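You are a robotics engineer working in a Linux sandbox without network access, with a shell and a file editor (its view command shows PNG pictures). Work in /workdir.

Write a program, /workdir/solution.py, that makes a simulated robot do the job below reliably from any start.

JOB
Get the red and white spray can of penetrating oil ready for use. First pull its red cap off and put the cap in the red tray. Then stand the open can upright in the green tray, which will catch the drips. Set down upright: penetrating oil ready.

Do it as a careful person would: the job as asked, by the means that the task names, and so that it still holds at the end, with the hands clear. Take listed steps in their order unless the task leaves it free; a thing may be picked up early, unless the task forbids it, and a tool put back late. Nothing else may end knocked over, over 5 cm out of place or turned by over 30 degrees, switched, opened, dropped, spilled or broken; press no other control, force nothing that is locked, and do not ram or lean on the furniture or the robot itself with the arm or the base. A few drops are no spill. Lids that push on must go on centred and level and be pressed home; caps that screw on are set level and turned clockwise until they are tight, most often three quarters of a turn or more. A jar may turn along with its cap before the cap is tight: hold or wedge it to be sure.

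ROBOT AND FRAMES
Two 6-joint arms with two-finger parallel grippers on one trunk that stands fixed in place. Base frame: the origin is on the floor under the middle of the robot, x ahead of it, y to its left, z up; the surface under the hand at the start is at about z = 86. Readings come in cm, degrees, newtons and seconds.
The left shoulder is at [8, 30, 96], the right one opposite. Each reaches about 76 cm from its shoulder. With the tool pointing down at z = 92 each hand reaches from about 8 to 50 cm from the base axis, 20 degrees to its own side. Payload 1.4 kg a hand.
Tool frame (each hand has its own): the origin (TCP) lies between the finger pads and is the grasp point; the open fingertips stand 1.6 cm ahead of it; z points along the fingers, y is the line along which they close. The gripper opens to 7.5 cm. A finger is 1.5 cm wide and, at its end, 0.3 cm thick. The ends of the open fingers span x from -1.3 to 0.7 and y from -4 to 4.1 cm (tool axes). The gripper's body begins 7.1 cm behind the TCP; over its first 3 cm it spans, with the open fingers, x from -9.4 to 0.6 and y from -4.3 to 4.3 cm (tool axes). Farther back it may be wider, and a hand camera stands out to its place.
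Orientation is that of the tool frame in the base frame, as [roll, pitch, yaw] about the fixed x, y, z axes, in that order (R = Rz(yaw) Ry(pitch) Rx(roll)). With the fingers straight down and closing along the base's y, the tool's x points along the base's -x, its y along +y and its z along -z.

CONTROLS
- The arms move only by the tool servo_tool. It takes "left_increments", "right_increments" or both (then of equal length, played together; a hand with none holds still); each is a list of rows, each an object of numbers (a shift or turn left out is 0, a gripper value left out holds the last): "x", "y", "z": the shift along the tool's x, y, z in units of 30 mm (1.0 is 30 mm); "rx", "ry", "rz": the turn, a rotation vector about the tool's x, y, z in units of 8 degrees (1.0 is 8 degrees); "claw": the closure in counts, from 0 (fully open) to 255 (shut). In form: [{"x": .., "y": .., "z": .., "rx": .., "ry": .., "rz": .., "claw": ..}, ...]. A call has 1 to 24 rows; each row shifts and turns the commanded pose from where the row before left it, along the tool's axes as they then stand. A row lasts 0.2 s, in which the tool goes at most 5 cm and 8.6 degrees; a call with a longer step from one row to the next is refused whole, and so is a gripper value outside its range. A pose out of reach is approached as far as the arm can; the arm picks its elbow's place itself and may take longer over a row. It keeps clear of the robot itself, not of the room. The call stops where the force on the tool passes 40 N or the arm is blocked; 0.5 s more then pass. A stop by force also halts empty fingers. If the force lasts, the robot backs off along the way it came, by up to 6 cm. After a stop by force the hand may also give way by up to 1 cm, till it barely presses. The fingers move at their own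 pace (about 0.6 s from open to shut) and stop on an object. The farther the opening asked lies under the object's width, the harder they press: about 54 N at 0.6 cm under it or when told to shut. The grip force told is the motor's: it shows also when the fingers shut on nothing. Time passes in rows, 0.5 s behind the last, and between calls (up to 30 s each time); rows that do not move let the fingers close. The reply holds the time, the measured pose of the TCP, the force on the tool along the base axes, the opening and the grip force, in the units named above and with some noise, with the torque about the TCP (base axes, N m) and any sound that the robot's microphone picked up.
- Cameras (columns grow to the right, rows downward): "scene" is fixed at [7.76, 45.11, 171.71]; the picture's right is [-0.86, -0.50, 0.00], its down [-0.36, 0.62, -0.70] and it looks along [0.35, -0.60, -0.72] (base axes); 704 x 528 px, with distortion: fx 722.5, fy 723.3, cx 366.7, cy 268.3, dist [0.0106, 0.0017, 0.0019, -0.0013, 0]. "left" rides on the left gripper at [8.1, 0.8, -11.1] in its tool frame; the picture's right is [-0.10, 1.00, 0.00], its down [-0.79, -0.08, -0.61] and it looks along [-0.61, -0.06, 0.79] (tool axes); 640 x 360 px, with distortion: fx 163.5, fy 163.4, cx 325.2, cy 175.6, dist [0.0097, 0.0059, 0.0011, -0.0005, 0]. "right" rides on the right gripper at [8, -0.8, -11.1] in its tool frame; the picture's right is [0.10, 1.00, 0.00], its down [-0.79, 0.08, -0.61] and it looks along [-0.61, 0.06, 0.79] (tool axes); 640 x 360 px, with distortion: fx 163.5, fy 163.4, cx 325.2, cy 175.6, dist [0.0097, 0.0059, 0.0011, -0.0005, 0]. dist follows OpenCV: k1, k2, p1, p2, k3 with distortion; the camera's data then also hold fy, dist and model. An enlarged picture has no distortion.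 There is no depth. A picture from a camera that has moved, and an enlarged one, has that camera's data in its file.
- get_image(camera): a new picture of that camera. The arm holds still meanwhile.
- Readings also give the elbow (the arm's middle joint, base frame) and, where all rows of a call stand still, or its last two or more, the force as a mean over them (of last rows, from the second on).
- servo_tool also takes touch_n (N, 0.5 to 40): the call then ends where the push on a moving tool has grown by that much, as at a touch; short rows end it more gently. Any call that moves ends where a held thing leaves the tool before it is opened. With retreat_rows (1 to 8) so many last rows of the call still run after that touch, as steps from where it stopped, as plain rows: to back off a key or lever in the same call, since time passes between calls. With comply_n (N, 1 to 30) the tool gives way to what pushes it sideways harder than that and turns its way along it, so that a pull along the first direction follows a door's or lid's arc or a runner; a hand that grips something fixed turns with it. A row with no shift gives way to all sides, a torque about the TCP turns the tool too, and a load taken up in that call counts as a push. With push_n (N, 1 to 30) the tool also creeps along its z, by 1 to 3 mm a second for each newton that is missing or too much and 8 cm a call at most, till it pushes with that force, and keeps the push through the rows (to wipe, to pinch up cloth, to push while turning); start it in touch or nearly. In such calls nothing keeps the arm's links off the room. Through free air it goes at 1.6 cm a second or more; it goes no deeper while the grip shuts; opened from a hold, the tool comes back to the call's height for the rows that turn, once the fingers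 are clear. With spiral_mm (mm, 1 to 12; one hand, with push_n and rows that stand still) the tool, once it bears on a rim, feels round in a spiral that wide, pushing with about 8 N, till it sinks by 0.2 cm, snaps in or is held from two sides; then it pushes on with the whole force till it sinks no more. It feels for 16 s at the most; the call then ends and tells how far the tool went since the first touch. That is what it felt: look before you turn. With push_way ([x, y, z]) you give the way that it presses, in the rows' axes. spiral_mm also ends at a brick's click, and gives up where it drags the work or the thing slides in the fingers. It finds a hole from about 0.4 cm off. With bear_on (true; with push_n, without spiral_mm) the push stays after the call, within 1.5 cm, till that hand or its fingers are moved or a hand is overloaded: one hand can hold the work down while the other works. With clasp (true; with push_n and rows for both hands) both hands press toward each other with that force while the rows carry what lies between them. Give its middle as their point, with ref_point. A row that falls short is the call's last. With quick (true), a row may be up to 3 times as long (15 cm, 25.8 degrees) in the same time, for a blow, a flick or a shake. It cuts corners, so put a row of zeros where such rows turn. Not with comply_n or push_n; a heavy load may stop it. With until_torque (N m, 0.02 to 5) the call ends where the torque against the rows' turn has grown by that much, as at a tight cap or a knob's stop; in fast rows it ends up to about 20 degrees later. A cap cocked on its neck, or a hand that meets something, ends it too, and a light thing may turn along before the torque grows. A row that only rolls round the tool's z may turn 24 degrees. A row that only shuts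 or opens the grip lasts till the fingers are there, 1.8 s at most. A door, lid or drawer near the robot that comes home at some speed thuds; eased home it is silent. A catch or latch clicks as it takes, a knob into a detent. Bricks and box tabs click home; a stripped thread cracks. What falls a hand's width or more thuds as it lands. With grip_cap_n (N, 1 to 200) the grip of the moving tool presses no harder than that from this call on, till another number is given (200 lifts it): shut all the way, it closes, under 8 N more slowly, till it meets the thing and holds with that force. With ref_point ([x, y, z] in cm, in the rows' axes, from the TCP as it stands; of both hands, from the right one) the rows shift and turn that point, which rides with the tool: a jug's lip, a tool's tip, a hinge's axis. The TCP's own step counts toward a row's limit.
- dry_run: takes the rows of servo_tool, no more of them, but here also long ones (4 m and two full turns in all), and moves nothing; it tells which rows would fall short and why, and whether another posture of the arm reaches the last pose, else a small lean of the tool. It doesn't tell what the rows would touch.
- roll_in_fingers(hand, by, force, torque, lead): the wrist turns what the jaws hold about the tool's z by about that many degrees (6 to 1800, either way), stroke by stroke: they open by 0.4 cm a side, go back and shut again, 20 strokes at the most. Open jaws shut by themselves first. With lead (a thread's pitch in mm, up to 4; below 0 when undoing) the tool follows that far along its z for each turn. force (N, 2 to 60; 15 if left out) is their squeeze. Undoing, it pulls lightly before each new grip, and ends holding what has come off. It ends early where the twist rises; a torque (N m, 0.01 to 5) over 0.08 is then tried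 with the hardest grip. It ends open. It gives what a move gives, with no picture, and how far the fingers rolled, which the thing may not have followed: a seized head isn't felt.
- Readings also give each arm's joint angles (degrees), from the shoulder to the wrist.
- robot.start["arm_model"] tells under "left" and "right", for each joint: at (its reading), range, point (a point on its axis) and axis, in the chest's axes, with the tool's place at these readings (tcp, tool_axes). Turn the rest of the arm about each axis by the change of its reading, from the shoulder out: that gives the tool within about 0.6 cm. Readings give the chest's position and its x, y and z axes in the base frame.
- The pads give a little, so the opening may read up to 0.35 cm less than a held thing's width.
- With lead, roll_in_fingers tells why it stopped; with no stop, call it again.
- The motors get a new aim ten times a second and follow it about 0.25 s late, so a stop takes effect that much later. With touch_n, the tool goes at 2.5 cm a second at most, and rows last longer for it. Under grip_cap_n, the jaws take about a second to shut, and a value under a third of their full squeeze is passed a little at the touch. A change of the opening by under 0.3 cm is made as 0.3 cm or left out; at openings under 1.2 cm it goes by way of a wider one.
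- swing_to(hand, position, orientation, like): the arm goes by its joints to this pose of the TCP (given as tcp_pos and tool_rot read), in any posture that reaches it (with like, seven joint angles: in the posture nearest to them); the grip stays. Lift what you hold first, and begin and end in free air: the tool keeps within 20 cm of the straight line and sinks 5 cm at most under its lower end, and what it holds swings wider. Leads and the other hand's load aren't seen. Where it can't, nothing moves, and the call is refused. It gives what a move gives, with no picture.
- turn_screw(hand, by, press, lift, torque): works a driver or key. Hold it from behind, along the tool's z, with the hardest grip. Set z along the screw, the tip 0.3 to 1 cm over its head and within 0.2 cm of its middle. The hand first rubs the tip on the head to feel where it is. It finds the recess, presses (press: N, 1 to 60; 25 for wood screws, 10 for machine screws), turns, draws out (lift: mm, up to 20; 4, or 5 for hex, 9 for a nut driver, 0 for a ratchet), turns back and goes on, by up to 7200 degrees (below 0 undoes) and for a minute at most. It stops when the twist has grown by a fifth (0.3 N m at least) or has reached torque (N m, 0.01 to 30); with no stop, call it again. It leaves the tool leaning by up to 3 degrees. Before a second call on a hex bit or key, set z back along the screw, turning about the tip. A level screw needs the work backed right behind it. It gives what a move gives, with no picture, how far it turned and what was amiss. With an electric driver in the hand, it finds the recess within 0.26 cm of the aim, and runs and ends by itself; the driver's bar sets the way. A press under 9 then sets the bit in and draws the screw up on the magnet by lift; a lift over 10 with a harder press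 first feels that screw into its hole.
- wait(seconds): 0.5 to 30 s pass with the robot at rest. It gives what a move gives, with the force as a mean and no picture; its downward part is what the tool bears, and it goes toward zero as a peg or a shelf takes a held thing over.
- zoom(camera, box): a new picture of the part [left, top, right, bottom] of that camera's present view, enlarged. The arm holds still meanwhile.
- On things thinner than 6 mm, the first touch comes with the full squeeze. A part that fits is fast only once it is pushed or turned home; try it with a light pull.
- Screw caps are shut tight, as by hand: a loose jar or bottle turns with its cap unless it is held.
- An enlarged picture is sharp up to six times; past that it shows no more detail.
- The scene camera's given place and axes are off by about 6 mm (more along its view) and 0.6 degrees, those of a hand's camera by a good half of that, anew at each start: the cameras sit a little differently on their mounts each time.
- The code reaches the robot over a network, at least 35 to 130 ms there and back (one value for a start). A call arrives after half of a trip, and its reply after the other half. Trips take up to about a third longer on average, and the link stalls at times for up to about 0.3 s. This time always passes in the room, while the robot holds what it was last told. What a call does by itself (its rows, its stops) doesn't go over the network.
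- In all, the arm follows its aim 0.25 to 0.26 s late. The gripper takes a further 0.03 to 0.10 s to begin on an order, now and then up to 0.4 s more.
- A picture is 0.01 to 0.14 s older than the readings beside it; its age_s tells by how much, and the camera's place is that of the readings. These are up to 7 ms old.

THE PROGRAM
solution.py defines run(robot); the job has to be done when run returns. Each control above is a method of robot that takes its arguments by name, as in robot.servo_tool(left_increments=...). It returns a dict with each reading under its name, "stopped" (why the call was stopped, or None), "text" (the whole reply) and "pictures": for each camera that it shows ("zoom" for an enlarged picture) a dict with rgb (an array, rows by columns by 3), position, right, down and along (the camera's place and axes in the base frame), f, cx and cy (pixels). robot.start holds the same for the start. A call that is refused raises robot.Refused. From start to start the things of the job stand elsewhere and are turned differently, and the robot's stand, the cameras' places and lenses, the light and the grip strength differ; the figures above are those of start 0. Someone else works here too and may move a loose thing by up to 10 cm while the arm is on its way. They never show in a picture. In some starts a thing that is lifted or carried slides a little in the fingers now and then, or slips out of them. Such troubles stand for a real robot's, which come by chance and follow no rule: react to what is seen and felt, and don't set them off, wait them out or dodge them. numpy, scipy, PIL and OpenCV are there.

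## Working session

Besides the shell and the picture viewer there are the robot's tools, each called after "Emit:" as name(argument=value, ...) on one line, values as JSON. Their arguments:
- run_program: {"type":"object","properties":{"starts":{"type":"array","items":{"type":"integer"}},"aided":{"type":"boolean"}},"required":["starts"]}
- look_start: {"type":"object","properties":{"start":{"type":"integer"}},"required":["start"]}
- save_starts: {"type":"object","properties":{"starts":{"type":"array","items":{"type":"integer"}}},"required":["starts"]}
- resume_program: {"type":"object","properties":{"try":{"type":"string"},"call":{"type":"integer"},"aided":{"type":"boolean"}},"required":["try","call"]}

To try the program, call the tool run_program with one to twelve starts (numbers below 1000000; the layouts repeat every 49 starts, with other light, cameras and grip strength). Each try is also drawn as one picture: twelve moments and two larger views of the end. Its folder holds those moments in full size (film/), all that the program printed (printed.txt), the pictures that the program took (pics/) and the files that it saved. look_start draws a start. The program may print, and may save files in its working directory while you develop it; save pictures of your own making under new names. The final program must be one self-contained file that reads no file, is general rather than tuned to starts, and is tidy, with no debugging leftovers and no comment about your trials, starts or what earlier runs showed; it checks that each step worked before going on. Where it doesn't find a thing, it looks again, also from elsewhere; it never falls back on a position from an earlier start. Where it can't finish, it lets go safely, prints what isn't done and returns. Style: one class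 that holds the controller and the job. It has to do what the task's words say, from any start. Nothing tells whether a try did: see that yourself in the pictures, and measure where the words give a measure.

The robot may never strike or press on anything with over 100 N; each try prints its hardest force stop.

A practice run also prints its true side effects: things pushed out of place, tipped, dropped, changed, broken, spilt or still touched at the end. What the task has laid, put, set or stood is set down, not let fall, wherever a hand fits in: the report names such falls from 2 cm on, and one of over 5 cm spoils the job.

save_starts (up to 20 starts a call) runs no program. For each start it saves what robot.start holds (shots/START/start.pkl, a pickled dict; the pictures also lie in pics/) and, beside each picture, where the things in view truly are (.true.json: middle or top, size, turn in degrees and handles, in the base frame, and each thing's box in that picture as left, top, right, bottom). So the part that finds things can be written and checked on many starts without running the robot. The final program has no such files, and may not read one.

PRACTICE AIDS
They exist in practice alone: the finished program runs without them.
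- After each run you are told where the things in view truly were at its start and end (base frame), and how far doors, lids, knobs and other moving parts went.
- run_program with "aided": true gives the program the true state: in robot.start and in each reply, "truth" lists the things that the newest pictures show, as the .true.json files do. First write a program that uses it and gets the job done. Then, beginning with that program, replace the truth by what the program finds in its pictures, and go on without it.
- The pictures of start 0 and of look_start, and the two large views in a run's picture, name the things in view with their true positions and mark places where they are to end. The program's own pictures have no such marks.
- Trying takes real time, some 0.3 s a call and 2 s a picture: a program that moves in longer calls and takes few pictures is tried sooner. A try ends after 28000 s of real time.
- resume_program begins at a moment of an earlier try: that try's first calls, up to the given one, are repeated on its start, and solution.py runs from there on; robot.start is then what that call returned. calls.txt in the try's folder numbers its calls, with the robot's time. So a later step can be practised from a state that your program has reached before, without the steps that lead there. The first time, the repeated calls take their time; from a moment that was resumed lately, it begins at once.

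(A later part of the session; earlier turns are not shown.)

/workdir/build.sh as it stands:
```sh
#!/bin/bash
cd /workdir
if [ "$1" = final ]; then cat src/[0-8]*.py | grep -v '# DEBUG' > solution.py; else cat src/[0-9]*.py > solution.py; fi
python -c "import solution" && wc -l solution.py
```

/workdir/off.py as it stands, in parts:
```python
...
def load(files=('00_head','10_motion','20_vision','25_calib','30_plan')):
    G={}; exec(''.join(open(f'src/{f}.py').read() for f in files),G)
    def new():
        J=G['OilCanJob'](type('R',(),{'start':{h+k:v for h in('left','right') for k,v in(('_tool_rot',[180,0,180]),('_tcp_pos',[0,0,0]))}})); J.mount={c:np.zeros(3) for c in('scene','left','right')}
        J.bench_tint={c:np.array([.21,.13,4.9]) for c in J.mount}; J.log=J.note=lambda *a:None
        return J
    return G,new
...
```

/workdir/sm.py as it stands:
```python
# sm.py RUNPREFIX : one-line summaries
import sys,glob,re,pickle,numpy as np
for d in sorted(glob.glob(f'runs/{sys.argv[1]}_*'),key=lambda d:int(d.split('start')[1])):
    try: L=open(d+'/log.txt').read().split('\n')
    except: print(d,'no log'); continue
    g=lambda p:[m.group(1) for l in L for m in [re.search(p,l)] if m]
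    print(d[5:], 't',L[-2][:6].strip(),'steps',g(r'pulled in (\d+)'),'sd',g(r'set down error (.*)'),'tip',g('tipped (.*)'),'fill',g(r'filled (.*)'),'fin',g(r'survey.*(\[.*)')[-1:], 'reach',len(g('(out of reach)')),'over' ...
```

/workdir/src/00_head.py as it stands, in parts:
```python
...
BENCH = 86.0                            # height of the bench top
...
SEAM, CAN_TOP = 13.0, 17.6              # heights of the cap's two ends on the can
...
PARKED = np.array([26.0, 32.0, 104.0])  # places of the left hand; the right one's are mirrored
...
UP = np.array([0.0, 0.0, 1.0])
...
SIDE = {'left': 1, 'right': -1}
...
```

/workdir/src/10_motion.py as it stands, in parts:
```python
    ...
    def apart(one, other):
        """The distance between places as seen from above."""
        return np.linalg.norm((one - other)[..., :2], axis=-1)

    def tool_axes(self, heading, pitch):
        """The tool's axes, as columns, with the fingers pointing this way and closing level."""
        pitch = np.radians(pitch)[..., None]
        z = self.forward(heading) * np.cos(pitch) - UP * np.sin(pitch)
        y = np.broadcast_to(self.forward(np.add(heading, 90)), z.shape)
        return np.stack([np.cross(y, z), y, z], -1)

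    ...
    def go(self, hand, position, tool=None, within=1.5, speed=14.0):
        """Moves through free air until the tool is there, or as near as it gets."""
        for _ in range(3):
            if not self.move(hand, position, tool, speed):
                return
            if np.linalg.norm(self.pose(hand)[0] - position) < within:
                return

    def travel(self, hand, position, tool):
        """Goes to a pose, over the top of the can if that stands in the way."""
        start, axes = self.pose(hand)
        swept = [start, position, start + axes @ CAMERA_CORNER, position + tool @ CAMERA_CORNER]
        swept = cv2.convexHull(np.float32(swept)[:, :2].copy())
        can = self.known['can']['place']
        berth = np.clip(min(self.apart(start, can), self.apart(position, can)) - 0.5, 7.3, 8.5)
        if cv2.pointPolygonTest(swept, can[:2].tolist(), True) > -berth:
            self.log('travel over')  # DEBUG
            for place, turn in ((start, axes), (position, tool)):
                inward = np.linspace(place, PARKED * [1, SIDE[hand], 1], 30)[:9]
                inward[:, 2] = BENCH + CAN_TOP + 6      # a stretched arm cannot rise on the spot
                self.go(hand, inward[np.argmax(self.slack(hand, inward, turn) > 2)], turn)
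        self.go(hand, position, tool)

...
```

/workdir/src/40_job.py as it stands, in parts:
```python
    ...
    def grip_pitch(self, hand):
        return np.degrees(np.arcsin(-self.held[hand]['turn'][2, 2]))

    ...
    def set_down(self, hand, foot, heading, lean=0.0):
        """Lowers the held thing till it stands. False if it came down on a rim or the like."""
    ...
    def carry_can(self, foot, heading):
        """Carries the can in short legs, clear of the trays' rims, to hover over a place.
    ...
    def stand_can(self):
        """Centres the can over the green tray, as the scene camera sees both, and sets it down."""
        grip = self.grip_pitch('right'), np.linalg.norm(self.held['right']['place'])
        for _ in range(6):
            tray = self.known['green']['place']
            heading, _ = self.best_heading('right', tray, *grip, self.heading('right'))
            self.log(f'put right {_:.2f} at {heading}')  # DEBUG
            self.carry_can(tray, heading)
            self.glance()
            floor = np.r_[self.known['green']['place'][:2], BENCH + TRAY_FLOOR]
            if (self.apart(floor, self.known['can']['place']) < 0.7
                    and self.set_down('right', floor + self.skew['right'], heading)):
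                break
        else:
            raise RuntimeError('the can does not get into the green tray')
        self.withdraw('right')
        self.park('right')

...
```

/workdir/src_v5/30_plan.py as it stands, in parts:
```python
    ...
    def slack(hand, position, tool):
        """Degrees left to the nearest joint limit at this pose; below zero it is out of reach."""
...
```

View /workdir/v/a.png

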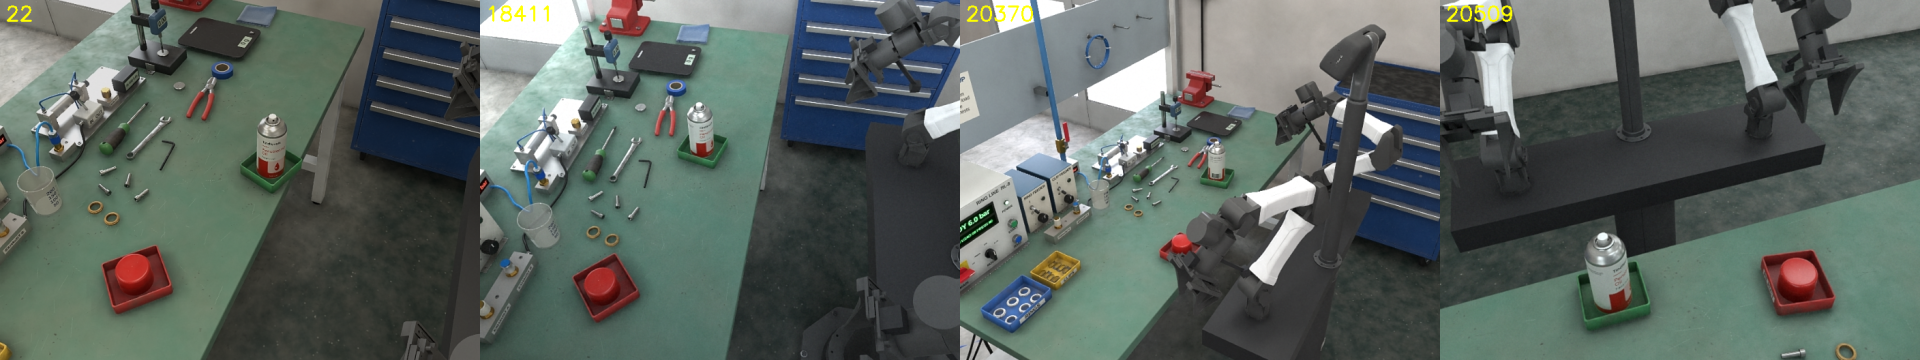

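```bash
cd /workdir && grep -n -B2 -A5 'travel over' runs/044_start20509/log.txt | grep -v '#' | cut -c1-200; echo; grep -n 'out of reach' runs/044_start20509/log.txt runs/044_start20370/log.txt | cut -c17-260; sed -n '/crowd/,/set down/p' runs/044_start20509/log.txt | grep -v ' c[0-9]* r' | cut -c1-170 | head -40
```

```text
171- 130.9 c116 r [43.69 12.13 99.21] h116 p17 r0 e[-2.01  3.73 -1.83] F[-4. -1. -0.] gap 7.49 g0  ["right hand out of reach, approached as far as the arm can: row 1 (row 1: the arm can't take that po
172- 131.6 c117 r [43.7  11.99 99.17] h116 p17 r0 e[-2.    3.59 -1.87] F[-2. -1. -0.] gap 7.49 g0  ["right hand out of reach, approached as far as the arm can: row 1 (row 1: the arm can't take that po
173: 131.6 travel over
174- 132.4 c118 r [43.56 11.94 99.31] h116 p17 r1 e[ -0.14  -0.05 -10.29] F[-2. -0. -1.] gap 7.49 g0  ["right hand out of reach, approached as far as the arm can: row 1 (row 1: the arm can't take that
175- 133.3 c119 r [43.47 11.84 99.29] h116 p18 r1 e[ -0.23  -0.15 -10.31] F[ 5.  2. -0.] gap 7.49 g0  ["right hand out of reach, approached as far as the arm can: row 1 (row 1: the arm can't take that
176- 134.1 c120 r [43.41 11.77 99.66] h116 p18 r1 e[-0.29 -0.22 -9.94] F[ 3.  1. -0.] gap 7.49 g0  ["right hand out of reach, approached as far as the arm can: row 1 (row 1: the arm can't take that po
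177- 139.4 c121 r [ 25.99 -31.93 110.04] h-0 p44 r0 e[-0.01  0.07  0.44] F[-0.  4. -4.] gap 7.49 g0  
178- 140.2 c122 r [ 25.97 -32.06 110.04] h-0 p44 r0 F[ 1.  2. -2.] gap 7.49 g0  
--
182- 141.5 put left -0.30 at -85.0 lean 0 pitch 35
183: 141.5 travel over
184- 143.1 c125 l [ 34.47  28.68 109.44] h-66 p30 r8 e[ 0.1  -0.02 -0.16] L[-0.12  0.02  0.16] F[-2. -3. -2.] gap 5.83 g23  
185- 144.8 c126 l [ 47.97  22.82 109.97] h-81 p29 r7 e[-3.36  1.72  0.37] L[ 3.24 -1.71 -0.21] F[-6. -2. -4.] gap 5.81 g22  ['left hand out of reach, approached as far as the arm can: row 6 (row 6: jo
186- 145.6 c127 l [ 48.7   22.28 109.58] h-81 p29 r7 e[-2.63  1.18 -0.02] L[ 2.51 -1.17  0.18] F[-5. -2. -4.] gap 5.81 g22  ['left hand out of reach, approached as far as the arm can: row 1 (row 1: jo
187- 146.7 c128 l [ 49.44  21.82 109.69] h-82 p29 r8 e[-1.89  0.72  0.09] L[ 1.77 -0.71  0.07] F[-8. -3. -4.] gap 5.81 g22  ['left hand out of reach, approached as far as the arm can: row 1 (row 1: jo
188- 148.7 c129 l [51.65 21.34 94.9 ] h-84 p30 r7 e[0.32 0.24 0.6 ] L[-0.44 -0.23 -0.44] F[0. 0. 2.] gap 5.78 g20  
--
209- 164.6 c143 l [51.75 18.11 93.26] h-85 p33 r4 e[ 0.03  0.06 -0.1 ] F[-0. -1. -2.] gap 7.49 g0  
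210- 165.9 c144 l [51.25 24.71 97.66] h-85 p32 r1 e[0.11 0.19 1.  ] F[-7. -2. -2.] gap 7.49 g0  
211: 165.9 travel over
212- 166.9 c145 l [51.4  24.67 99.21] h-85 p32 r2 e[  0.15  -0.04 -10.39] F[-4. -2. -3.] gap 7.49 g0  ['left hand out of reach, approached as far as the arm can: row 2 (row 2: joint 4 at its end (1 is
213- 167.6 c146 l [51.5  24.63 99.53] h-84 p32 r2 e[  0.25  -0.08 -10.07] F[7. 2. 2.] gap 7.49 g0  ['left hand out of reach, approached as far as the arm can: row 1 (row 1: joint 4 at its end (1 is at
214- 168.4 c147 l [ 51.37  24.54 100.28] h-84 p32 r2 e[ 0.12 -0.17 -9.32] F[8. 2. 2.] gap 7.49 g0  ['left hand out of reach, approached as far as the arm can: row 1 (row 1: joint 4 at its end (1 is at
215- 172.5 c148 l [ 25.78  31.81 110.1 ] h-0 p46 r-1 e[-0.22 -0.19  0.5 ] F[-0.  2. -2.] gap 7.49 g0  
216- 173.9 c149 l [ 25.96  32.02 104.55] h0 p45 r0 e[-0.04  0.02  0.55] F[2. 1. 4.] gap 7.49 g0  

509/log.txt:170: 130.2 c115 r [43.67 12.31 99.18] h116 p17 r0 e[-2.03  3.91 -1.86] F[-8. -3. -0.] gap 7.49 g0  ["right hand out of reach, approached as far as the arm can: row 2 (row 2: the arm can't take that pose from this posture; short by 3
509/log.txt:171: 130.9 c116 r [43.69 12.13 99.21] h116 p17 r0 e[-2.01  3.73 -1.83] F[-4. -1. -0.] gap 7.49 g0  ["right hand out of reach, approached as far as the arm can: row 1 (row 1: the arm can't take that pose from this posture; short by 2
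509/log.txt:172: 131.6 c117 r [43.7  11.99 99.17] h116 p17 r0 e[-2.    3.59 -1.87] F[-2. -1. -0.] gap 7.49 g0  ["right hand out of reach, approached as far as the arm can: row 1 (row 1: the arm can't take that pose from this posture; short by 2
509/log.txt:174: 132.4 c118 r [43.56 11.94 99.31] h116 p17 r1 e[ -0.14  -0.05 -10.29] F[-2. -0. -1.] gap 7.49 g0  ["right hand out of reach, approached as far as the arm can: row 1 (row 1: the arm can't take that pose from this posture; short b
509/log.txt:175: 133.3 c119 r [43.47 11.84 99.29] h116 p18 r1 e[ -0.23  -0.15 -10.31] F[ 5.  2. -0.] gap 7.49 g0  ["right hand out of reach, approached as far as the arm can: row 1 (row 1: the arm can't take that pose from this posture; short b
509/log.txt:176: 134.1 c120 r [43.41 11.77 99.66] h116 p18 r1 e[-0.29 -0.22 -9.94] F[ 3.  1. -0.] gap 7.49 g0  ["right hand out of reach, approached as far as the arm can: row 1 (row 1: the arm can't take that pose from this posture; short by 0
509/log.txt:185: 144.8 c126 l [ 47.97  22.82 109.97] h-81 p29 r7 e[-3.36  1.72  0.37] L[ 3.24 -1.71 -0.21] F[-6. -2. -4.] gap 5.81 g22  ['left hand out of reach, approached as far as the arm can: row 6 (row 6: joint 4 at its end (1 is at the sh
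509/log.txt:186: 145.6 c127 l [ 48.7   22.28 109.58] h-81 p29 r7 e[-2.63  1.18 -0.02] L[ 2.51 -1.17  0.18] F[-5. -2. -4.] gap 5.81 g22  ['left hand out of reach, approached as far as the arm can: row 1 (row 1: joint 4 at its end (1 is at the sh
509/log.txt:187: 146.7 c128 l [ 49.44  21.82 109.69] h-82 p29 r8 e[-1.89  0.72  0.09] L[ 1.77 -0.71  0.07] F[-8. -3. -4.] gap 5.81 g22  ['left hand out of reach, approached as far as the arm can: row 1 (row 1: joint 4 at its end (1 is at the sh
509/log.txt:212: 166.9 c145 l [51.4  24.67 99.21] h-85 p32 r2 e[  0.15  -0.04 -10.39] F[-4. -2. -3.] gap 7.49 g0  ['left hand out of reach, approached as far as the arm can: row 2 (row 2: joint 4 at its end (1 is at the shoulder); short by 2.0 
509/log.txt:213: 167.6 c146 l [51.5  24.63 99.53] h-84 p32 r2 e[  0.25  -0.08 -10.07] F[7. 2. 2.] gap 7.49 g0  ['left hand out of reach, approached as far as the arm can: row 1 (row 1: joint 4 at its end (1 is at the shoulder); short by 0.9 cm 
509/log.txt:214: 168.4 c147 l [ 51.37  24.54 100.28] h-84 p32 r2 e[ 0.12 -0.17 -9.32] F[8. 2. 2.] gap 7.49 g0  ['left hand out of reach, approached as far as the arm can: row 1 (row 1: joint 4 at its end (1 is at the shoulder); short by 0.8 cm 
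370/log.txt:1:   1.2 c1 l [49.63 29.69 93.57] h-1 p89 r-0 e[-0.19 -0.09 -3.95] F[-7. -0. -2.] gap 7.5 g0  ['left hand out of reach, approached as far as the arm can: row 3 (row 3: joint 4 at its end (1 is at the shoulder); short by 3.1 cm and 0
370/log.txt:2:   1.9 c2 l [49.58 29.73 93.53] h-1 p89 r-0 e[-0.24 -0.05 -3.99] F[2. 0. 1.] gap 7.5 g0  ['left hand out of reach, approached as far as the arm can: row 1 (row 1: joint 4 at its end (1 is at the shoulder); short by 1.7 cm and 0.0 
370/log.txt:3:   2.7 c3 l [49.27 29.72 93.22] h-1 p90 r-0 e[-0.55 -0.06 -4.3 ] F[-1.  1. -1.] gap 7.5 g0  ['left hand out of reach, approached as far as the arm can: row 1 (row 1: joint 4 at its end (1 is at the shoulder); short by 1.8 cm and 0
 120.2 crowd 9.6
 131.6 travel over
 141.5   #37 scene red [52.21 15.45 86.  ] up [-0.  0.] seen 0.76 score 0.96 err [ 0.51  0.35 -0.  ]
 141.5   #37 scene green [ 43.66 -16.29  86.  ] up [-0. -0.] seen 0.90 score 1.0 err [ 0.36  0.31 -0.  ]
 141.5 put left -0.30 at -85.0 lean 0 pitch 35
 141.5 travel over
 143.1 c125 l [ 34.47  28.68 109.44] h-66 p30 r8 e[ 0.1  -0.02 -0.16] L[-0.12  0.02  0.16] F[-2. -3. -2.] gap 5.83 g23  
 144.8 c126 l [ 47.97  22.82 109.97] h-81 p29 r7 e[-3.36  1.72  0.37] L[ 3.24 -1.71 -0.21] F[-6. -2. -4.] gap 5.81 g22  ['left hand out of reach, approached as far as the
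 145.6 c127 l [ 48.7   22.28 109.58] h-81 p29 r7 e[-2.63  1.18 -0.02] L[ 2.51 -1.17  0.18] F[-5. -2. -4.] gap 5.81 g22  ['left hand out of reach, approached as far as the
 146.7 c128 l [ 49.44  21.82 109.69] h-82 p29 r8 e[-1.89  0.72  0.09] L[ 1.77 -0.71  0.07] F[-8. -3. -4.] gap 5.81 g22  ['left hand out of reach, approached as far as the
 148.7 c129 l [51.65 21.34 94.9 ] h-84 p30 r7 e[0.32 0.24 0.6 ] L[-0.44 -0.23 -0.44] F[0. 0. 2.] gap 5.78 g20  
 148.7   #38 left cap [52.17 20.37 91.9 ] up [-6.8  5.1] seen 0.54 score None err [ 0.37 -0.83  0.6 ] tilt 6
 148.7 grip left: red 0.92 moved [0.31 0.04 0.  ]
 148.7   #38 left red [51.87 14.52 86.61] up [-3.1  0.8] seen 0.73 score 0.81 err [ 0.17 -0.58  0.61]
 150.9 c131 l [51.4  14.82 94.63] h-85 p33 r3 e[-0.27 -0.16 -0.34] L[-0.16 -0.07 -0.1 ] F[-6.  0. -1.] gap 5.78 g20  
 150.9   #39 left cap [51.61 13.95 91.52] up [-2.1  1. ] seen 0.61 score None err [ 0.01 -0.95  0.62] tilt 1
 150.9 grip left: red 0.98 moved [ 0.37 -0.01 -0.06]
 150.9   #39 left red [51.87 14.43 86.56] up [-2.7  1.2] seen 0.84 score 0.85 err [ 0.17 -0.67  0.56]
 150.9   #39 left red [51.86 14.43 86.56] up [-2.9  1.3] seen 0.83 score None err [ 0.16 -0.67  0.56]
 150.9 centre near 0.83 wide 0.84 off [-0.28 -0.11  5.02]
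 152.4 c133 l [51.95 14.79 93.56] h-85 p34 r3 e[ 0.29 -0.1   0.13] L[-0.45  0.03 -0.23] F[2. 1. 2.] gap 5.78 g20  
 153.8 c134 l [51.55 14.79 92.27] h-85 p34 r3 e[-0.11 -0.1  -0.09] L[-0.34  0.13 -0.14] F[2. 2. 2.] gap 5.78 g21  
 155.1 c135 l [51.7  14.81 91.33] h-85 p34 r3 e[ 0.04 -0.08  0.26] L[-0.38  0.21 -0.4 ] F[0. 1. 2.] gap 5.78 g20  
 156.5 c136 l [51.69 14.87 90.12] h-85 p34 r3 e[ 0.03 -0.02 -0.01] L[-0.41  0.24 -0.39] F[0. 0. 3.] gap 5.78 g21  
 157.8 c137 l [51.82 14.72 90.04] h-85 p33 r3 e[ 0.16 -0.17  1.12] L[-0.57  0.41 -1.51] F[ 1. -0.  5.] gap 5.78 g21  
 158.9 c138 l [52.04 14.55 90.16] h-85 p33 r4 L[-0.22  0.17 -0.12] F[-4.  0.  0.] gap 5.78 g20  
 158.9 set down error [ 0.43 -0.4  -0.23]
```

```bash
cd /workdir && python - <<'EOF'
from off import *
G,new=load(); J=new()
for hand,p,h,pt in (('right',[43.7,12,99],116,17),('left',[51.3,24.7,97],-85,32),('left',[51.3,21.1,95],-85,30),('left',[62.7,-9,95],-35,27),('left',[68,23,95],-10,29),('left',[50,10,100],-60,68),('right',[51,-1.7,100],103,23)):
    s=np.linspace(0,.3,10); p=np.array(p,float)
    inward=p+s[:,None]*(G['PARKED']*[1,G['SIDE'][hand],1]-p); inward[:,2]=109.6
    print(hand,p,'fixed',J.slack(hand,inward,J.tool_axes(float(h),float(pt))).round(),'turning',J.slack(hand,inward,J.tool_axes(h*(1-s),float(pt))).round())
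EOF
```

```text
right [43.7 12.  99. ] fixed [-19. -16. -13. -10. -13. -17. -22. -27. -30. -29.] turning [-19.  -7.   4.  14.  24.  32.  40.  45.  50.  56.]
left [51.3 24.7 97. ] fixed [-31. -32. -34. -35. -36. -37. -36. -31. -30. -28.] turning [-31. -29. -26. -12.  -3.   4.   9.  15.  19.  23.]
left [51.3 21.1 95. ] fixed [-25. -26. -28. -29. -27. -24. -22. -21. -21. -21.] turning [-25. -22.  -8.   1.   8.  14.  19.  24.  28.  32.]
left [62.7 -9.  95. ] fixed [-14.  -8.  -2.   3.   9.  15.  21.  26.  31.  37.] turning [-14.  -8.  -2.   3.   9.  15.  21.  26.  31.  37.]
left [68. 23. 95.] fixed [ 4.  8. 13. 17. 22. 26. 31. 35. 39. 43.] turning [ 4.  8. 13. 17. 22. 26. 31. 35. 39. 43.]
left [ 50.  10. 100.] fixed [-20. -17. -14. -14. -15. -16. -17. -18. -10.  -7.] turning [-20. -17. -14. -13. -14. -14. -15.  -8.  -4.  -1.]
right [ 51.   -1.7 100. ] fixed [-20. -17. -17. -19. -22. -25. -28. -31. -34. -29.] turning [-20. -11.  -3.   7.  15.  23.  30.  37.  44.  50.]
```

```bash
cd /workdir && python - <<'EOF'
def sub(path, old, new, n=1):
    s = open(path).read()
    assert s.count(old) == n, (path, old, s.count(old))
    open(path, 'w').write(s.replace(old, new))
M='src/10_motion.py'
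sub(M, '''            for place, turn in ((start, axes), (position, tool)):
                inward = np.linspace(place, PARKED * [1, SIDE[hand], 1], 30)[:9]
                inward[:, 2] = BENCH + CAN_TOP + 6      # a stretched arm cannot rise on the spot
                self.go(hand, inward[np.argmax(self.slack(hand, inward, turn) > 2)], turn)
''', '''            for place, turn in ((start, axes), (position, tool)):
                self.go(hand, *self.aloft(hand, place, turn))
''')
sub(M, '''    def travel(self, hand, position, tool):
''', '''    def aloft(self, hand, position, tool):
        """This pose raised over the can's top, and drawn in as far as the arm's reach demands."""
        share = np.linspace(0, 0.3, 10)[:, None]
        places = position + share * (PARKED * [1, SIDE[hand], 1] - position)
        places[:, 2] = BENCH + CAN_TOP + 6
        heading = np.arctan2(-tool[0, 1], tool[1, 1])
        tools = Rotation.from_rotvec(-share * heading * UP).as_matrix() @ tool
        first = np.argmax(self.slack(hand, places, tools) > 2)
        return places[first], tools[first]

    def travel(self, hand, position, tool):
''')
EOF
./build.sh && awk 'length>100 && !/DEBUG/' src/[0-8]*.py; python - <<'EOF'
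from off import *
G,new=load(); J=new()
for hand,p,h,pt in (('right',[43.7,12,99],116,17),('left',[51.3,24.7,97],-85,32),('left',[40,20,97],-20,32)):
    a,t=J.aloft(hand,np.array(p,float),J.tool_axes(float(h),float(pt))); print(a,np.degrees(np.arctan2(-t[0,1],t[1,1])),np.degrees(np.arcsin(-t[2,2])))
EOF
cp 95_trouble.py src/95_trouble.py && sed -i "s/^SCENARIOS = .*/SCENARIOS = ['can', 'red', 'green']/" src/95_trouble.py && ./build.sh
```

```text
1258 solution.py
[ 42.52   9.07 109.6 ] 108.26666666666667 17.0
[ 47.08  25.92 109.6 ] -70.83333333333333 32.0
[ 40.   20.  109.6] -20.000000000000007 32.0
1310 solution.py
```

Emit:
run_program(starts=[20509,3,14,41], aided=true)

```text
start 20509: the program ran to its end; ended at 338 s after 293 calls; force stops 0; side effects: none; picture: runs/045_start20509/film.png
truly, at the start (base frame, cm): penetrating oil can middle [47.7, 2.5, 94.1], turned 64.0 degrees; reject tray top [51.7, 15.1, 86.4], turned -10.0 degrees; good tray top [43.3, -16.6, 86.4], turned -92.0 degrees; green pass tray middle [43.3, -16.6, 87.5], turned -92.0 degrees; red reject tray middle [51.7, 15.1, 87.5], turned -10.0 degrees; scorched ring middle [66.0, 16.0, 86.3], turned -90.0 degrees; lid middle [47.7, 2.5, 101.3], turned 64.0 degrees; socket screw middle [63.5, 7.9, 86.5], turned -102.0 degrees; scorched ring middle [71.0, 14.8, 86.3], turned -90.0 degrees; hex key middle [66.0, -5.0, 86.2], turned -82.0 degrees; steel setting disc middle [75.0, -30.0, 86.5], turned -90.0 degrees; yellow clip tray middle [70.0, 52.0, 87.5], turned -90.0 degrees; socket screw middle [68.7, 5.4, 86.5], turned -66.0 degrees; socket screw middle [72.2, 9.8, 86.5], turned -21.0 degrees; spanner middle [72.0, -9.0, 86.4], turned -94.0 degrees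; spring clip middle [73.6, 50.1, 86.6], turned 86.0 degrees
truly, at the end (base frame, cm): penetrating oil can middle [47.1, -15.5, 94.5], turned 113.0 degrees; reject tray top [51.9, 14.6, 86.4], turned -10.0 degrees; good tray top [46.9, -15.5, 86.4], turned -90.0 degrees; green pass tray middle [46.9, -15.5, 87.5], turned -90.0 degrees; lid middle [52.5, 14.6, 88.7], turned 129.0 degrees; red reject tray middle [51.9, 14.6, 87.5], turned -10.0 degrees; pliers middle [65.3, -28.2, 86.8], turned -80.0 degrees
truly, parts that move: parts scale tare button slides from 0 (shut) to 2 (open) mm: -0 at the start, -0 to -0 on the way, -0 at the end; throttle knob turns from -90 (shut) to 90 (open) degrees: 90 at the start, 90 to 90 on the way, 90 at the end; hand valve lever turns from -20 (shut) to 20 (open) degrees: -20 at the start, -20 to -20 on the way, -20 at the end; gauge plunger slides from 0 (shut) to 40 (open) mm: -0 at the start, -0 to -0 on the way, -0 at the end; clip feeder speed dial turns from -120 (shut) to 120 (open) degrees: 0 at the start, 0 to 0 on the way, 0 at the end; clip feeder switch turns from -22 (shut) to 22 (open) degrees: -22 at the start, -22 to -22 on the way, -22 at the end; blue release sleeve slides from 0 (shut) to 5 (open) mm: -0 at the start, -0 to -0 on the way, -0 at the end
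Setback: the can is not where it was.
Setback: the can does not get into the green tray.
Penetrating oil ready.

start 3: the program ran to its end; ended at 154 s after 128 calls; force stops 0; side effects: none; picture: runs/045_start3/film.png
truly, at the start (base frame, cm): penetrating oil can middle [49.8, 3.2, 94.1], turned 36.0 degrees; reject tray top [57.2, 19.7, 86.4], turned -76.0 degrees; good tray top [53.3, -14.9, 86.4], turned 144.0 degrees; red reject tray middle [57.2, 19.7, 87.5], turned -76.0 degrees; green pass tray middle [53.3, -14.9, 87.5], turned 144.0 degrees; lid middle [49.8, 3.2, 101.3], turned 36.0 degrees; pliers middle [75.3, -23.2, 86.8], turned -80.0 degrees; scorched ring middle [76.0, 21.0, 86.3], turned -90.0 degrees; socket screw middle [73.5, 12.9, 86.5], turned -102.0 degrees; scorched ring middle [81.0, 19.8, 86.3], turned -90.0 degrees; socket screw middle [78.7, 10.4, 86.5], turned -66.0 degrees; socket screw middle [82.2, 14.8, 86.5], turned -21.0 degrees
truly, at the end (base frame, cm): penetrating oil can middle [53.6, -14.4, 94.5], turned 33.0 degrees; reject tray top [57.5, 19.4, 86.4], turned -76.0 degrees; lid middle [57.7, 19.2, 88.7], turned 80.0 degrees; red reject tray middle [57.5, 19.4, 87.5], turned -76.0 degrees; green pass tray middle [53.4, -14.6, 87.5], turned 143.0 degrees
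Setback: the can is not where it was.
Penetrating oil ready.

start 14: the program ran to its end; ended at 168 s after 136 calls; force stops 0; side effects: none; picture: runs/045_start14/film.png
truly, at the start (base frame, cm): penetrating oil can middle [55.9, -7.1, 94.1], turned 80.0 degrees; reject tray top [51.6, 22.1, 86.4], turned -87.0 degrees; good tray top [40.8, -20.9, 86.4], turned -59.0 degrees; green pass tray middle [40.8, -20.9, 87.5], turned -59.0 degrees; red reject tray middle [51.6, 22.1, 87.5], turned -87.0 degrees; yellow clip tray middle [70.0, 42.0, 87.5], turned -90.0 degrees; pliers middle [65.3, -38.2, 86.8], turned -80.0 degrees; scorched ring middle [66.0, 6.0, 86.3], turned -90.0 degrees; lid middle [55.9, -7.1, 101.3], turned 80.0 degrees; hex key middle [66.0, -15.0, 86.2], turned -82.0 degrees; socket screw middle [63.5, -2.1, 86.5], turned -102.0 degrees; scorched ring middle [71.0, 4.8, 86.3], turned -90.0 degrees; blue ring tray middle [70.0, 57.0, 87.7], turned -90.0 degrees; insulating tape middle [67.0, -51.0, 86.9], turned -90.0 degrees; spanner middle [72.0, -19.0, 86.4], turned -94.0 degrees; seal ring middle [72.3, 56.9, 86.7], turned -80.0 degrees
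truly, at the end (base frame, cm): penetrating oil can middle [41.7, -20.6, 94.5], turned 125.0 degrees; reject tray top [51.9, 21.9, 86.4], turned -87.0 degrees; good tray top [41.3, -20.8, 86.4], turned -59.0 degrees; green pass tray middle [41.3, -20.8, 87.5], turned -59.0 degrees; lid middle [52.5, 21.4, 88.7], turned -165.0 degrees; red reject tray middle [51.9, 21.9, 87.5], turned -87.0 degrees; pliers middle [65.3, -38.2, 86.8], turned -80.0 degrees
truly, parts that move: gauge plunger slides from 0 (shut) to 40 (open) mm: -0 at the start, -0 to -0 on the way, -0 at the end; throttle knob turns from -90 (shut) to 90 (open) degrees: 90 at the start, 90 to 90 on the way, 90 at the end; blue release sleeve slides from 0 (shut) to 5 (open) mm: -0 at the start, -0 to -0 on the way, -0 at the end; hand valve lever turns from -20 (shut) to 20 (open) degrees: -20 at the start, -20 to -20 on the way, -20 at the end
Setback: the can is not where it was.
Penetrating oil ready.

start 41: the program ran to its end; ended at 159 s after 131 calls; force stops 0; side effects: none; picture: runs/045_start41/film.png
truly, at the start (base frame, cm): penetrating oil can middle [46.2, 2.7, 94.1], turned -34.0 degrees; reject tray top [50.9, 30.8, 86.4], turned 68.0 degrees; good tray top [42.5, -24.9, 86.4], turned 87.0 degrees; green pass tray middle [42.5, -24.9, 87.5], turned 87.0 degrees; red reject tray middle [50.9, 30.8, 87.5], turned 68.0 degrees; pliers middle [65.3, -33.2, 86.8], turned -80.0 degrees; lid middle [46.2, 2.7, 101.3], turned -34.0 degrees; hex key middle [66.0, -10.0, 86.2], turned -82.0 degrees; scorched ring middle [66.0, 11.0, 86.3], turned -90.0 degrees; yellow clip tray middle [70.0, 47.0, 87.5], turned -90.0 degrees; steel setting disc middle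 [75.0, -35.0, 86.5], turned -90.0 degrees; spanner middle [72.0, -14.0, 86.4], turned -94.0 degrees; socket screw middle [63.5, 2.9, 86.5], turned -102.0 degrees; scorched ring middle [71.0, 9.8, 86.3], turned -90.0 degrees; socket screw middle [72.2, 4.8, 86.5], turned -21.0 degrees; socket screw middle [68.7, 0.4, 86.5], turned -66.0 degrees
truly, at the end (base frame, cm): penetrating oil can middle [43.3, -25.1, 94.5], turned -74.0 degrees; reject tray top [51.3, 30.7, 86.4], turned 68.0 degrees; good tray top [43.2, -24.9, 86.4], turned 88.0 degrees; green pass tray middle [43.2, -24.9, 87.5], turned 88.0 degrees; lid middle [51.4, 30.3, 88.7], turned 21.0 degrees; red reject tray middle [51.3, 30.7, 87.5], turned 68.0 degrees; pliers middle [65.3, -33.2, 86.8], turned -80.0 degrees
Setback: the can is not where it was.
Penetrating oil ready.
```

```bash
cd /workdir && rm src/95_trouble.py && ./build.sh && python sm.py 045 | cut -c1-600; sed -n '/staged green/,$p' runs/045_start20509/log.txt | grep 'scene\|SETBACK\|put right\|set down\|carry\|survey' | cut -c1-150 | head -60
```

```text
1258 solution.py
045_start3 t 153.6 steps ['2'] sd ['[0.14 0.54 1.2 ]', '[ 0.85 -0.54  0.53]', '[0.65 0.34 0.31]'] tip ['0.87 0.00 0.00 0.00 0.00'] fill ['0.54', '0.54'] fin ['[ 0.06  0.23 -0.  ]'] reach 0 over 0 ['(staged can)', 'the can is not where it was', '(staged red)', '(staged green)']
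045_start14 t 168.3 steps ['3'] sd ['[ 0.5   0.06 -0.39]', '[ 0.51 -0.28  0.12]', '[ 0.92  0.16 -0.29]'] tip ['0.69 0.00 0.00 0.00 0.00'] fill ['0.26', '0.26'] fin ['[ 0.03 -0.09 -0.  ]'] reach 1 over 0 ['(staged can)', 'the can is not where it was', '(staged red)', 'again', '(staged green)']
045_start41 t 158.9 steps ['3'] sd ['[0.28 0.53 0.2 ]', '[ 0.76 -0.21  0.02]', '[ 0.81 -0.07  0.05]'] tip ['0.84 0.00 0.00 0.00 0.00'] fill ['0.38', '0.38'] fin ['[-0.22 -0.4   0.  ]'] reach 3 over 0 ['(staged can)', 'the can is not where it was', '(staged red)', 'again', '(staged green)']
045_start20509 t 337.8 steps ['2'] sd ['[0.34 0.44 1.35]', '[ 0.56 -0.46  0.1 ]', '[0.93 0.13 2.7 ]', '[0.96 0.16 2.64]', '[0.92 0.42 2.52]', '[0.99 0.14 2.46]', '[1.08 0.24 2.4 ]', '[0.81 0.21 0.11]'] tip ['0.69 0.00 0.00 0.00 0.00'] fill ['0.45', '0.45', '0.45'] fin ['[ 0.07  0.13 -0.  ]'] reach 6 over 3 ['(staged can)', 'the can is not where it was', '(staged red)', 'again', '(staged green)', 'the can does not get into the green tray']
 169.7 SETBACK (staged green)
 169.7 put right 0.40 at 40.0
 169.7 carry 34.5 low 0.03 clutter 0.00
 185.9   #51 scene open can [ 51.2  -15.54  90.97] up [-0. -0.] seen 0.36 score 0.83 err [ 0.9   0.36 -0.03] tilt 6
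 185.9   #51 scene red [52.43 14.97 86.  ] up [-0.  0.] seen 0.81 score 0.99 err [ 0.53  0.37 -0.  ]
 185.9   #51 scene green [ 44.45 -17.44  86.  ] up [-0. -0.] seen 0.11 score 0.25 err [ 1.15 -0.84 -0.  ]
 185.9   #51 scene green [ 43.72 -16.27  86.  ] up [-0. -0.] seen 0.39 score 0.31 err [0.42 0.33 0.  ]
 185.9 put right 0.40 at 40.0
 185.9 carry 0.9 low 0.00 clutter 0.00
 187.7   #53 scene open can [ 51.03 -14.99  90.55] up [ 0. -0.] seen 0.45 score 0.92 err [ 0.83  0.31 -0.05] tilt 5
 187.7   #53 scene red [52.43 14.97 86.  ] up [-0.  0.] seen 0.81 score 0.99 err [ 0.53  0.37 -0.  ]
 187.7   #53 scene green [ 43.61 -16.45  86.  ] up [-0. -0.] seen 0.27 score 0.28 err [0.31 0.15 0.  ]
 187.7   #53 scene green [ 43.61 -16.45  86.  ] up [ 0. -0.] seen 0.27 score 0.31 err [0.31 0.15 0.  ]
 197.8 set down error [0.93 0.13 2.7 ]
 201.7 put right 0.40 at 40.0
 201.7 carry 0.1 low 0.00 clutter 0.00
 202.9   #56 scene open can [ 51.04 -14.72  91.25] up [-0. -0.] seen 0.45 score 0.91 err [ 0.84  0.28 -0.05] tilt 5
 202.9   #56 scene red [52.43 14.97 86.  ] up [-0.  0.] seen 0.81 score 0.99 err [ 0.53  0.37 -0.  ]
 202.9   #56 scene green [ 43.95 -16.3   86.  ] up [ 0. -0.] seen 0.29 score 0.35 err [0.35 0.2  0.  ]
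 202.9   #56 scene green [ 43.96 -16.3   86.  ] up [-0. -0.] seen 0.29 score 0.37 err [0.36 0.2  0.  ]
 214.4 set down error [0.96 0.16 2.64]
 218.3 put right 0.40 at 40.0
 218.3 carry 0.3 low 0.00 clutter 0.00
 219.5   #59 scene open can [ 51.14 -14.59  91.33] up [-0. -0.] seen 0.42 score 0.89 err [ 0.84  0.21 -0.07] tilt 5
 219.5   #59 scene red [52.44 14.97 86.  ] up [-0.  0.] seen 0.82 score 0.99 err [ 0.54  0.37 -0.  ]
 219.5   #59 scene green [ 44.08 -16.73  86.  ] up [-0. -0.] seen 0.32 score 0.38 err [-0.22 -0.33  0.  ]
 219.5   #59 scene green [ 44.59 -16.24  86.  ] up [-0. -0.] seen 0.31 score 0.38 err [0.29 0.16 0.  ]
 232.4 set down error [0.92 0.42 2.52]
 236.3 put right 0.40 at 40.0
 236.3 carry 0.2 low 0.00 clutter 0.00
 238.6   #62 scene open can [ 50.96 -14.7   90.98] up [-0. -0.] seen 0.48 score 0.87 err [ 0.76  0.2  -0.12] tilt 4
 238.6   #62 scene red [52.43 14.97 86.  ] up [-0.  0.] seen 0.82 score 0.99 err [ 0.53  0.37 -0.  ]
 238.6   #62 scene green [ 45.02 -16.26  86.  ] up [-0.  0.] seen 0.34 score 0.38 err [0.32 0.14 0.  ]
 238.6   #62 scene green [ 45.02 -16.26  86.  ] up [-0.  0.] seen 0.34 score 0.38 err [0.32 0.14 0.  ]
 250.2 set down error [0.99 0.14 2.46]
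 254.1 put right 0.40 at 40.0
 254.1 carry 0.1 low 0.00 clutter 0.00
 255.3   #65 scene open can [ 51.22 -14.7   91.19] up [-0. -0.] seen 0.50 score 0.87 err [ 0.72  0.1  -0.11] tilt 3
 255.3   #65 scene red [52.44 14.97 86.  ] up [-0.  0.] seen 0.83 score 0.99 err [ 0.54  0.37 -0.  ]
 255.3   #65 scene green [ 45.6  -16.05  86.  ] up [-0.  0.] seen 0.44 score 0.37 err [0.3  0.15 0.  ]
 255.3   #65 scene green [ 45.6  -16.05  86.  ] up [-0.  0.] seen 0.44 score 0.38 err [0.3  0.15 0.  ]
 266.6 set down error [1.08 0.24 2.4 ]
 270.5 SETBACK the can does not get into the green tray
 293.9   #67 scene open can [53.2  -1.34 86.  ] up [ 0. -0.] seen 0.51 score 0.86 err [ 0.5   0.26 -0.  ]
 293.9   #67 scene red [52.44 14.97 86.  ] up [-0.  0.] seen 0.81 score 0.99 err [ 0.54  0.37 -0.  ]
 293.9   #67 scene green [ 46.77 -15.49  86.  ] up [-0. -0.] seen 0.97 score 1.0 err [ 0.37  0.21 -0.  ]
 293.9 survey capped False stowed True stood False [ 6.43 14.15 -0.  ]
 297.2   #68 scene red [52.43 14.97 86.  ] up [-0.  0.] seen 0.84 score 0.99 err [ 0.53  0.37 -0.  ]
 297.2   #68 scene green [ 46.77 -15.49  86.  ] up [-0. -0.] seen 0.95 score 1.0 err [ 0.37  0.21 -0.  ]
 307.6   #75 scene open can [53.22 -1.32 86.  ] up [ 0. -0.] seen 0.50 score 0.88 err [ 0.52  0.28 -0.  ]
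 307.6   #75 scene red [52.45 14.97 86.  ] up [-0.  0.] seen 0.81 score 1.0 err [ 0.55  0.37 -0.  ]
 307.6   #75 scene green [ 46.77 -15.47  86.  ] up [-0. -0.] seen 0.98 score 1.0 err [0.37 0.23 0.  ]
 307.6 put right 0.35 at -5.0
 307.6 carry 15.6 low 0.23 clutter 0.00
 318.6   #81 scene open can [ 46.99 -15.74  91.33] up [-0. -0.] seen 0.57 score 1.0 err [0.59 0.26 0.13] tilt 1
 318.6   #81 scene red [52.44 14.97 86.  ] up [-0.  0.] seen 0.82 score 0.99 err [ 0.54  0.37 -0.  ]
 318.6   #81 scene green [ 46.74 -15.52  86.  ] up [-0.  0.] seen 0.70 score 0.74 err [0.34 0.18 0.  ]
 329.6 set down error [0.81 0.21 0.11]
 337.8   #82 scene open can [ 47.31 -15.25  86.  ] up [ 0. -0.] seen 0.54 score 0.98 err [ 0.21  0.25 -0.4 ]
 337.8   #82 scene red [52.43 14.97 86.  ] up [-0.  0.] seen 0.83 score 0.99 err [ 0.53  0.37 -0.  ]
```

```bash
cd /workdir && python - <<'EOF'
def sub(path, old, new, n=1):
    s = open(path).read()
    assert s.count(old) == n, (path, old, s.count(old))
    open(path, 'w').write(s.replace(old, new))
J='src/40_job.py'
sub(J, '''        grip = self.grip_pitch('right'), np.linalg.norm(self.held['right']['place'])
        for _ in range(6):
''', '''        grip = self.grip_pitch('right'), np.linalg.norm(self.held['right']['place'])
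        start = self.known['can']['place'], self.heading('right')
        for _ in range(6):
''')
sub(J, '''            if (self.apart(floor, self.known['can']['place']) < 0.7
                    and self.set_down('right', floor + self.skew['right'], heading)):
                break
        else:
            raise RuntimeError('the can does not get into the green tray')
''', '''            centred = self.apart(floor, self.known['can']['place']) < 0.7
            if centred:
                break
        if not (centred and self.set_down('right', floor + self.skew['right'], heading)):
            self.carry_can(*start)                      # the hand may hide that the tray has moved
            raise RuntimeError('the can does not get into the green tray')
''')
EOF
awk 'length>100 && !/DEBUG/' src/[0-8]*.py; cp 95_trouble.py src/95_trouble.py && sed -i "s/^SCENARIOS = .*/SCENARIOS = ['green', 'canrim', 'drop']/" src/95_trouble.py && ./build.sh
```

```text
1312 solution.py
```

Emit:
run_program(starts=[20509,8,33], aided=true)

```text
start 20509: the program ran to its end; ended at 316 s after 249 calls; force stops 0; side effects: lube/cap on the floor; picture: runs/046_start20509/film.png
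truly, at the start (base frame, cm): penetrating oil can middle [47.7, 2.5, 94.1], turned 64.0 degrees; reject tray top [51.7, 15.1, 86.4], turned -10.0 degrees; good tray top [43.3, -16.6, 86.4], turned -92.0 degrees; green pass tray middle [43.3, -16.6, 87.5], turned -92.0 degrees; red reject tray middle [51.7, 15.1, 87.5], turned -10.0 degrees; scorched ring middle [66.0, 16.0, 86.3], turned -90.0 degrees; lid middle [47.7, 2.5, 101.3], turned 64.0 degrees; socket screw middle [63.5, 7.9, 86.5], turned -102.0 degrees; scorched ring middle [71.0, 14.8, 86.3], turned -90.0 degrees; hex key middle [66.0, -5.0, 86.2], turned -82.0 degrees; steel setting disc middle [75.0, -30.0, 86.5], turned -90.0 degrees; yellow clip tray middle [70.0, 52.0, 87.5], turned -90.0 degrees; socket screw middle [68.7, 5.4, 86.5], turned -66.0 degrees; socket screw middle [72.2, 9.8, 86.5], turned -21.0 degrees; spanner middle [72.0, -9.0, 86.4], turned -94.0 degrees; spring clip middle [73.6, 50.1, 86.6], turned 86.0 degrees
truly, at the end (base frame, cm): penetrating oil can middle [40.8, 8.6, 94.1], turned -165.0 degrees; reject tray top [52.2, 15.8, 86.4], turned -13.0 degrees; good tray top [43.3, -16.6, 86.4], turned -92.0 degrees; green pass tray middle [43.3, -16.6, 87.5], turned -92.0 degrees; red reject tray middle [52.2, 15.8, 87.5], turned -13.0 degrees; pliers middle [65.3, -28.2, 86.8], turned -80.0 degrees
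truly, parts that move: parts scale tare button slides from 0 (shut) to 2 (open) mm: -0 at the start, -0 to -0 on the way, -0 at the end; hand valve lever turns from -20 (shut) to 20 (open) degrees: -20 at the start, -20 to -20 on the way, -20 at the end; blue release sleeve slides from 0 (shut) to 5 (open) mm: -0 at the start, -0 to -0 on the way, -0 at the end; ring feeder switch turns from -22 (shut) to 22 (open) degrees: -22 at the start, -22 to -22 on the way, -22 at the end; console start button slides from 0 (shut) to 4 (open) mm: -0 at the start, -0 to -0 on the way, -0 at the end; blue zero button slides from 0 (shut) to 4 (open) mm: -0 at the start, -0 to -0 on the way, -0 at the end
Setback: the load has slid in the right hand.
Setback: the right hand has lost its load.
Setback: the can came down on something.
Setback: the left hand has lost its load.
Setback: the cap is not in sight.
Setback: the cap is not in sight.
Setback: the cap is not in sight.
Setback: the cap is not in sight.
Setback: the cap is not in sight.
Setback: the cap is not in sight.
Not done: the cap is not in the red tray; the can does not stand in the green tray.

start 8: the program ran to its end; ended at 254 s after 205 calls; force stops 0; side effects: none; picture: runs/046_start8/film.png
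truly, at the start (base frame, cm): penetrating oil can middle [43.3, -3.0, 94.1], turned -33.0 degrees; reject tray top [44.7, 10.2, 86.4], turned 81.0 degrees; good tray top [44.6, -21.5, 86.4], turned -30.0 degrees; green pass tray middle [44.6, -21.5, 87.5], turned -30.0 degrees; red reject tray middle [44.7, 10.2, 87.5], turned 81.0 degrees; spring clip middle [66.5, 39.6, 86.6], turned -85.0 degrees; spring clip middle [68.2, 39.8, 86.6], turned 88.0 degrees; spring clip middle [66.4, 44.5, 86.6], turned 91.0 degrees; spring clip middle [70.0, 40.0, 86.6], turned -92.0 degrees; spring clip middle [68.2, 44.5, 86.6], turned -89.0 degrees; yellow clip tray middle [70.0, 42.0, 87.5], turned -90.0 degrees; lid middle [43.3, -3.0, 101.3], turned -33.0 degrees; spring clip middle [71.8, 39.8, 86.6], turned -87.0 degrees; spring clip middle [70.0, 44.7, 86.6], turned -85.0 degrees; pliers middle [65.3, -38.2, 86.8], turned -80.0 degrees; scorched ring middle [66.0, 6.0, 86.3], turned -90.0 degrees
truly, at the end (base frame, cm): penetrating oil can middle [45.2, -20.9, 94.5], turned -21.0 degrees; reject tray top [45.1, 10.0, 86.4], turned 83.0 degrees; good tray top [45.0, -21.5, 86.4], turned -30.0 degrees; green pass tray middle [45.0, -21.5, 87.5], turned -30.0 degrees; lid middle [43.2, 11.0, 90.0], turned 121.0 degrees; red reject tray middle [45.1, 10.0, 87.5], turned 83.0 degrees; pliers middle [65.3, -38.2, 86.8], turned -80.0 degrees; spring clip middle [66.5, 39.6, 86.6], turned -85.0 degrees
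truly, parts that move: hand valve lever turns from -20 (shut) to 20 (open) degrees: -20 at the start, -20 to -20 on the way, -20 at the end; throttle knob turns from -90 (shut) to 90 (open) degrees: 90 at the start, 90 to 90 on the way, 90 at the end
Setback: the left hand has lost its load.
Setback: the cap lies where the hand cannot take it.
Setback: the can does not get into the green tray.
Penetrating oil ready.

start 33: the program ran to its end; ended at 209 s after 150 calls; force stops 0; side effects: lube/cap on the floor; picture: runs/046_start33/film.png
truly, at the start (base frame, cm): penetrating oil can middle [47.6, 4.6, 94.1], turned -140.0 degrees; reject tray top [50.1, 22.3, 86.4], turned -59.0 degrees; good tray top [40.2, -31.4, 86.4], turned -92.0 degrees; green pass tray middle [40.2, -31.4, 87.5], turned -92.0 degrees; red reject tray middle [50.1, 22.3, 87.5], turned -59.0 degrees; spring clip middle [66.5, 39.6, 86.6], turned -85.0 degrees; lid middle [47.6, 4.6, 101.3], turned -140.0 degrees; spring clip middle [68.2, 39.8, 86.6], turned 88.0 degrees; spring clip middle [66.4, 44.5, 86.6], turned 91.0 degrees; spring clip middle [70.0, 40.0, 86.6], turned -92.0 degrees; spring clip middle [68.2, 44.5, 86.6], turned -89.0 degrees; yellow clip tray middle [70.0, 42.0, 87.5], turned -90.0 degrees; spring clip middle [71.8, 39.8, 86.6], turned -87.0 degrees; spring clip middle [70.0, 44.7, 86.6], turned -85.0 degrees; pliers middle [65.3, -38.2, 86.8], turned -80.0 degrees; spring clip middle [71.8, 44.2, 86.6], turned 91.0 degrees
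truly, at the end (base frame, cm): penetrating oil can middle [47.6, 5.6, 94.1], turned -126.0 degrees; reject tray top [50.3, 22.5, 86.4], turned -58.0 degrees; good tray top [40.2, -31.4, 86.4], turned -92.0 degrees; green pass tray middle [40.2, -31.4, 87.5], turned -92.0 degrees; red reject tray middle [50.3, 22.5, 87.5], turned -58.0 degrees; pliers middle [65.3, -38.2, 86.8], turned -80.0 degrees; spring clip middle [66.5, 39.6, 86.6], turned -85.0 degrees
Setback: the left hand has lost its load.
Setback: the cap is not in sight.
Setback: the cap is not in sight.
Setback: the cap is not in sight.
Setback: the cap is not in sight.
Setback: the cap is not in sight.
Setback: the cap is not in sight.
Setback: the cap is not in sight.
Setback: the cap is not in sight.
Setback: the cap is not in sight.
Not done: the cap is not in the red tray; the can does not stand in the green tray.
```

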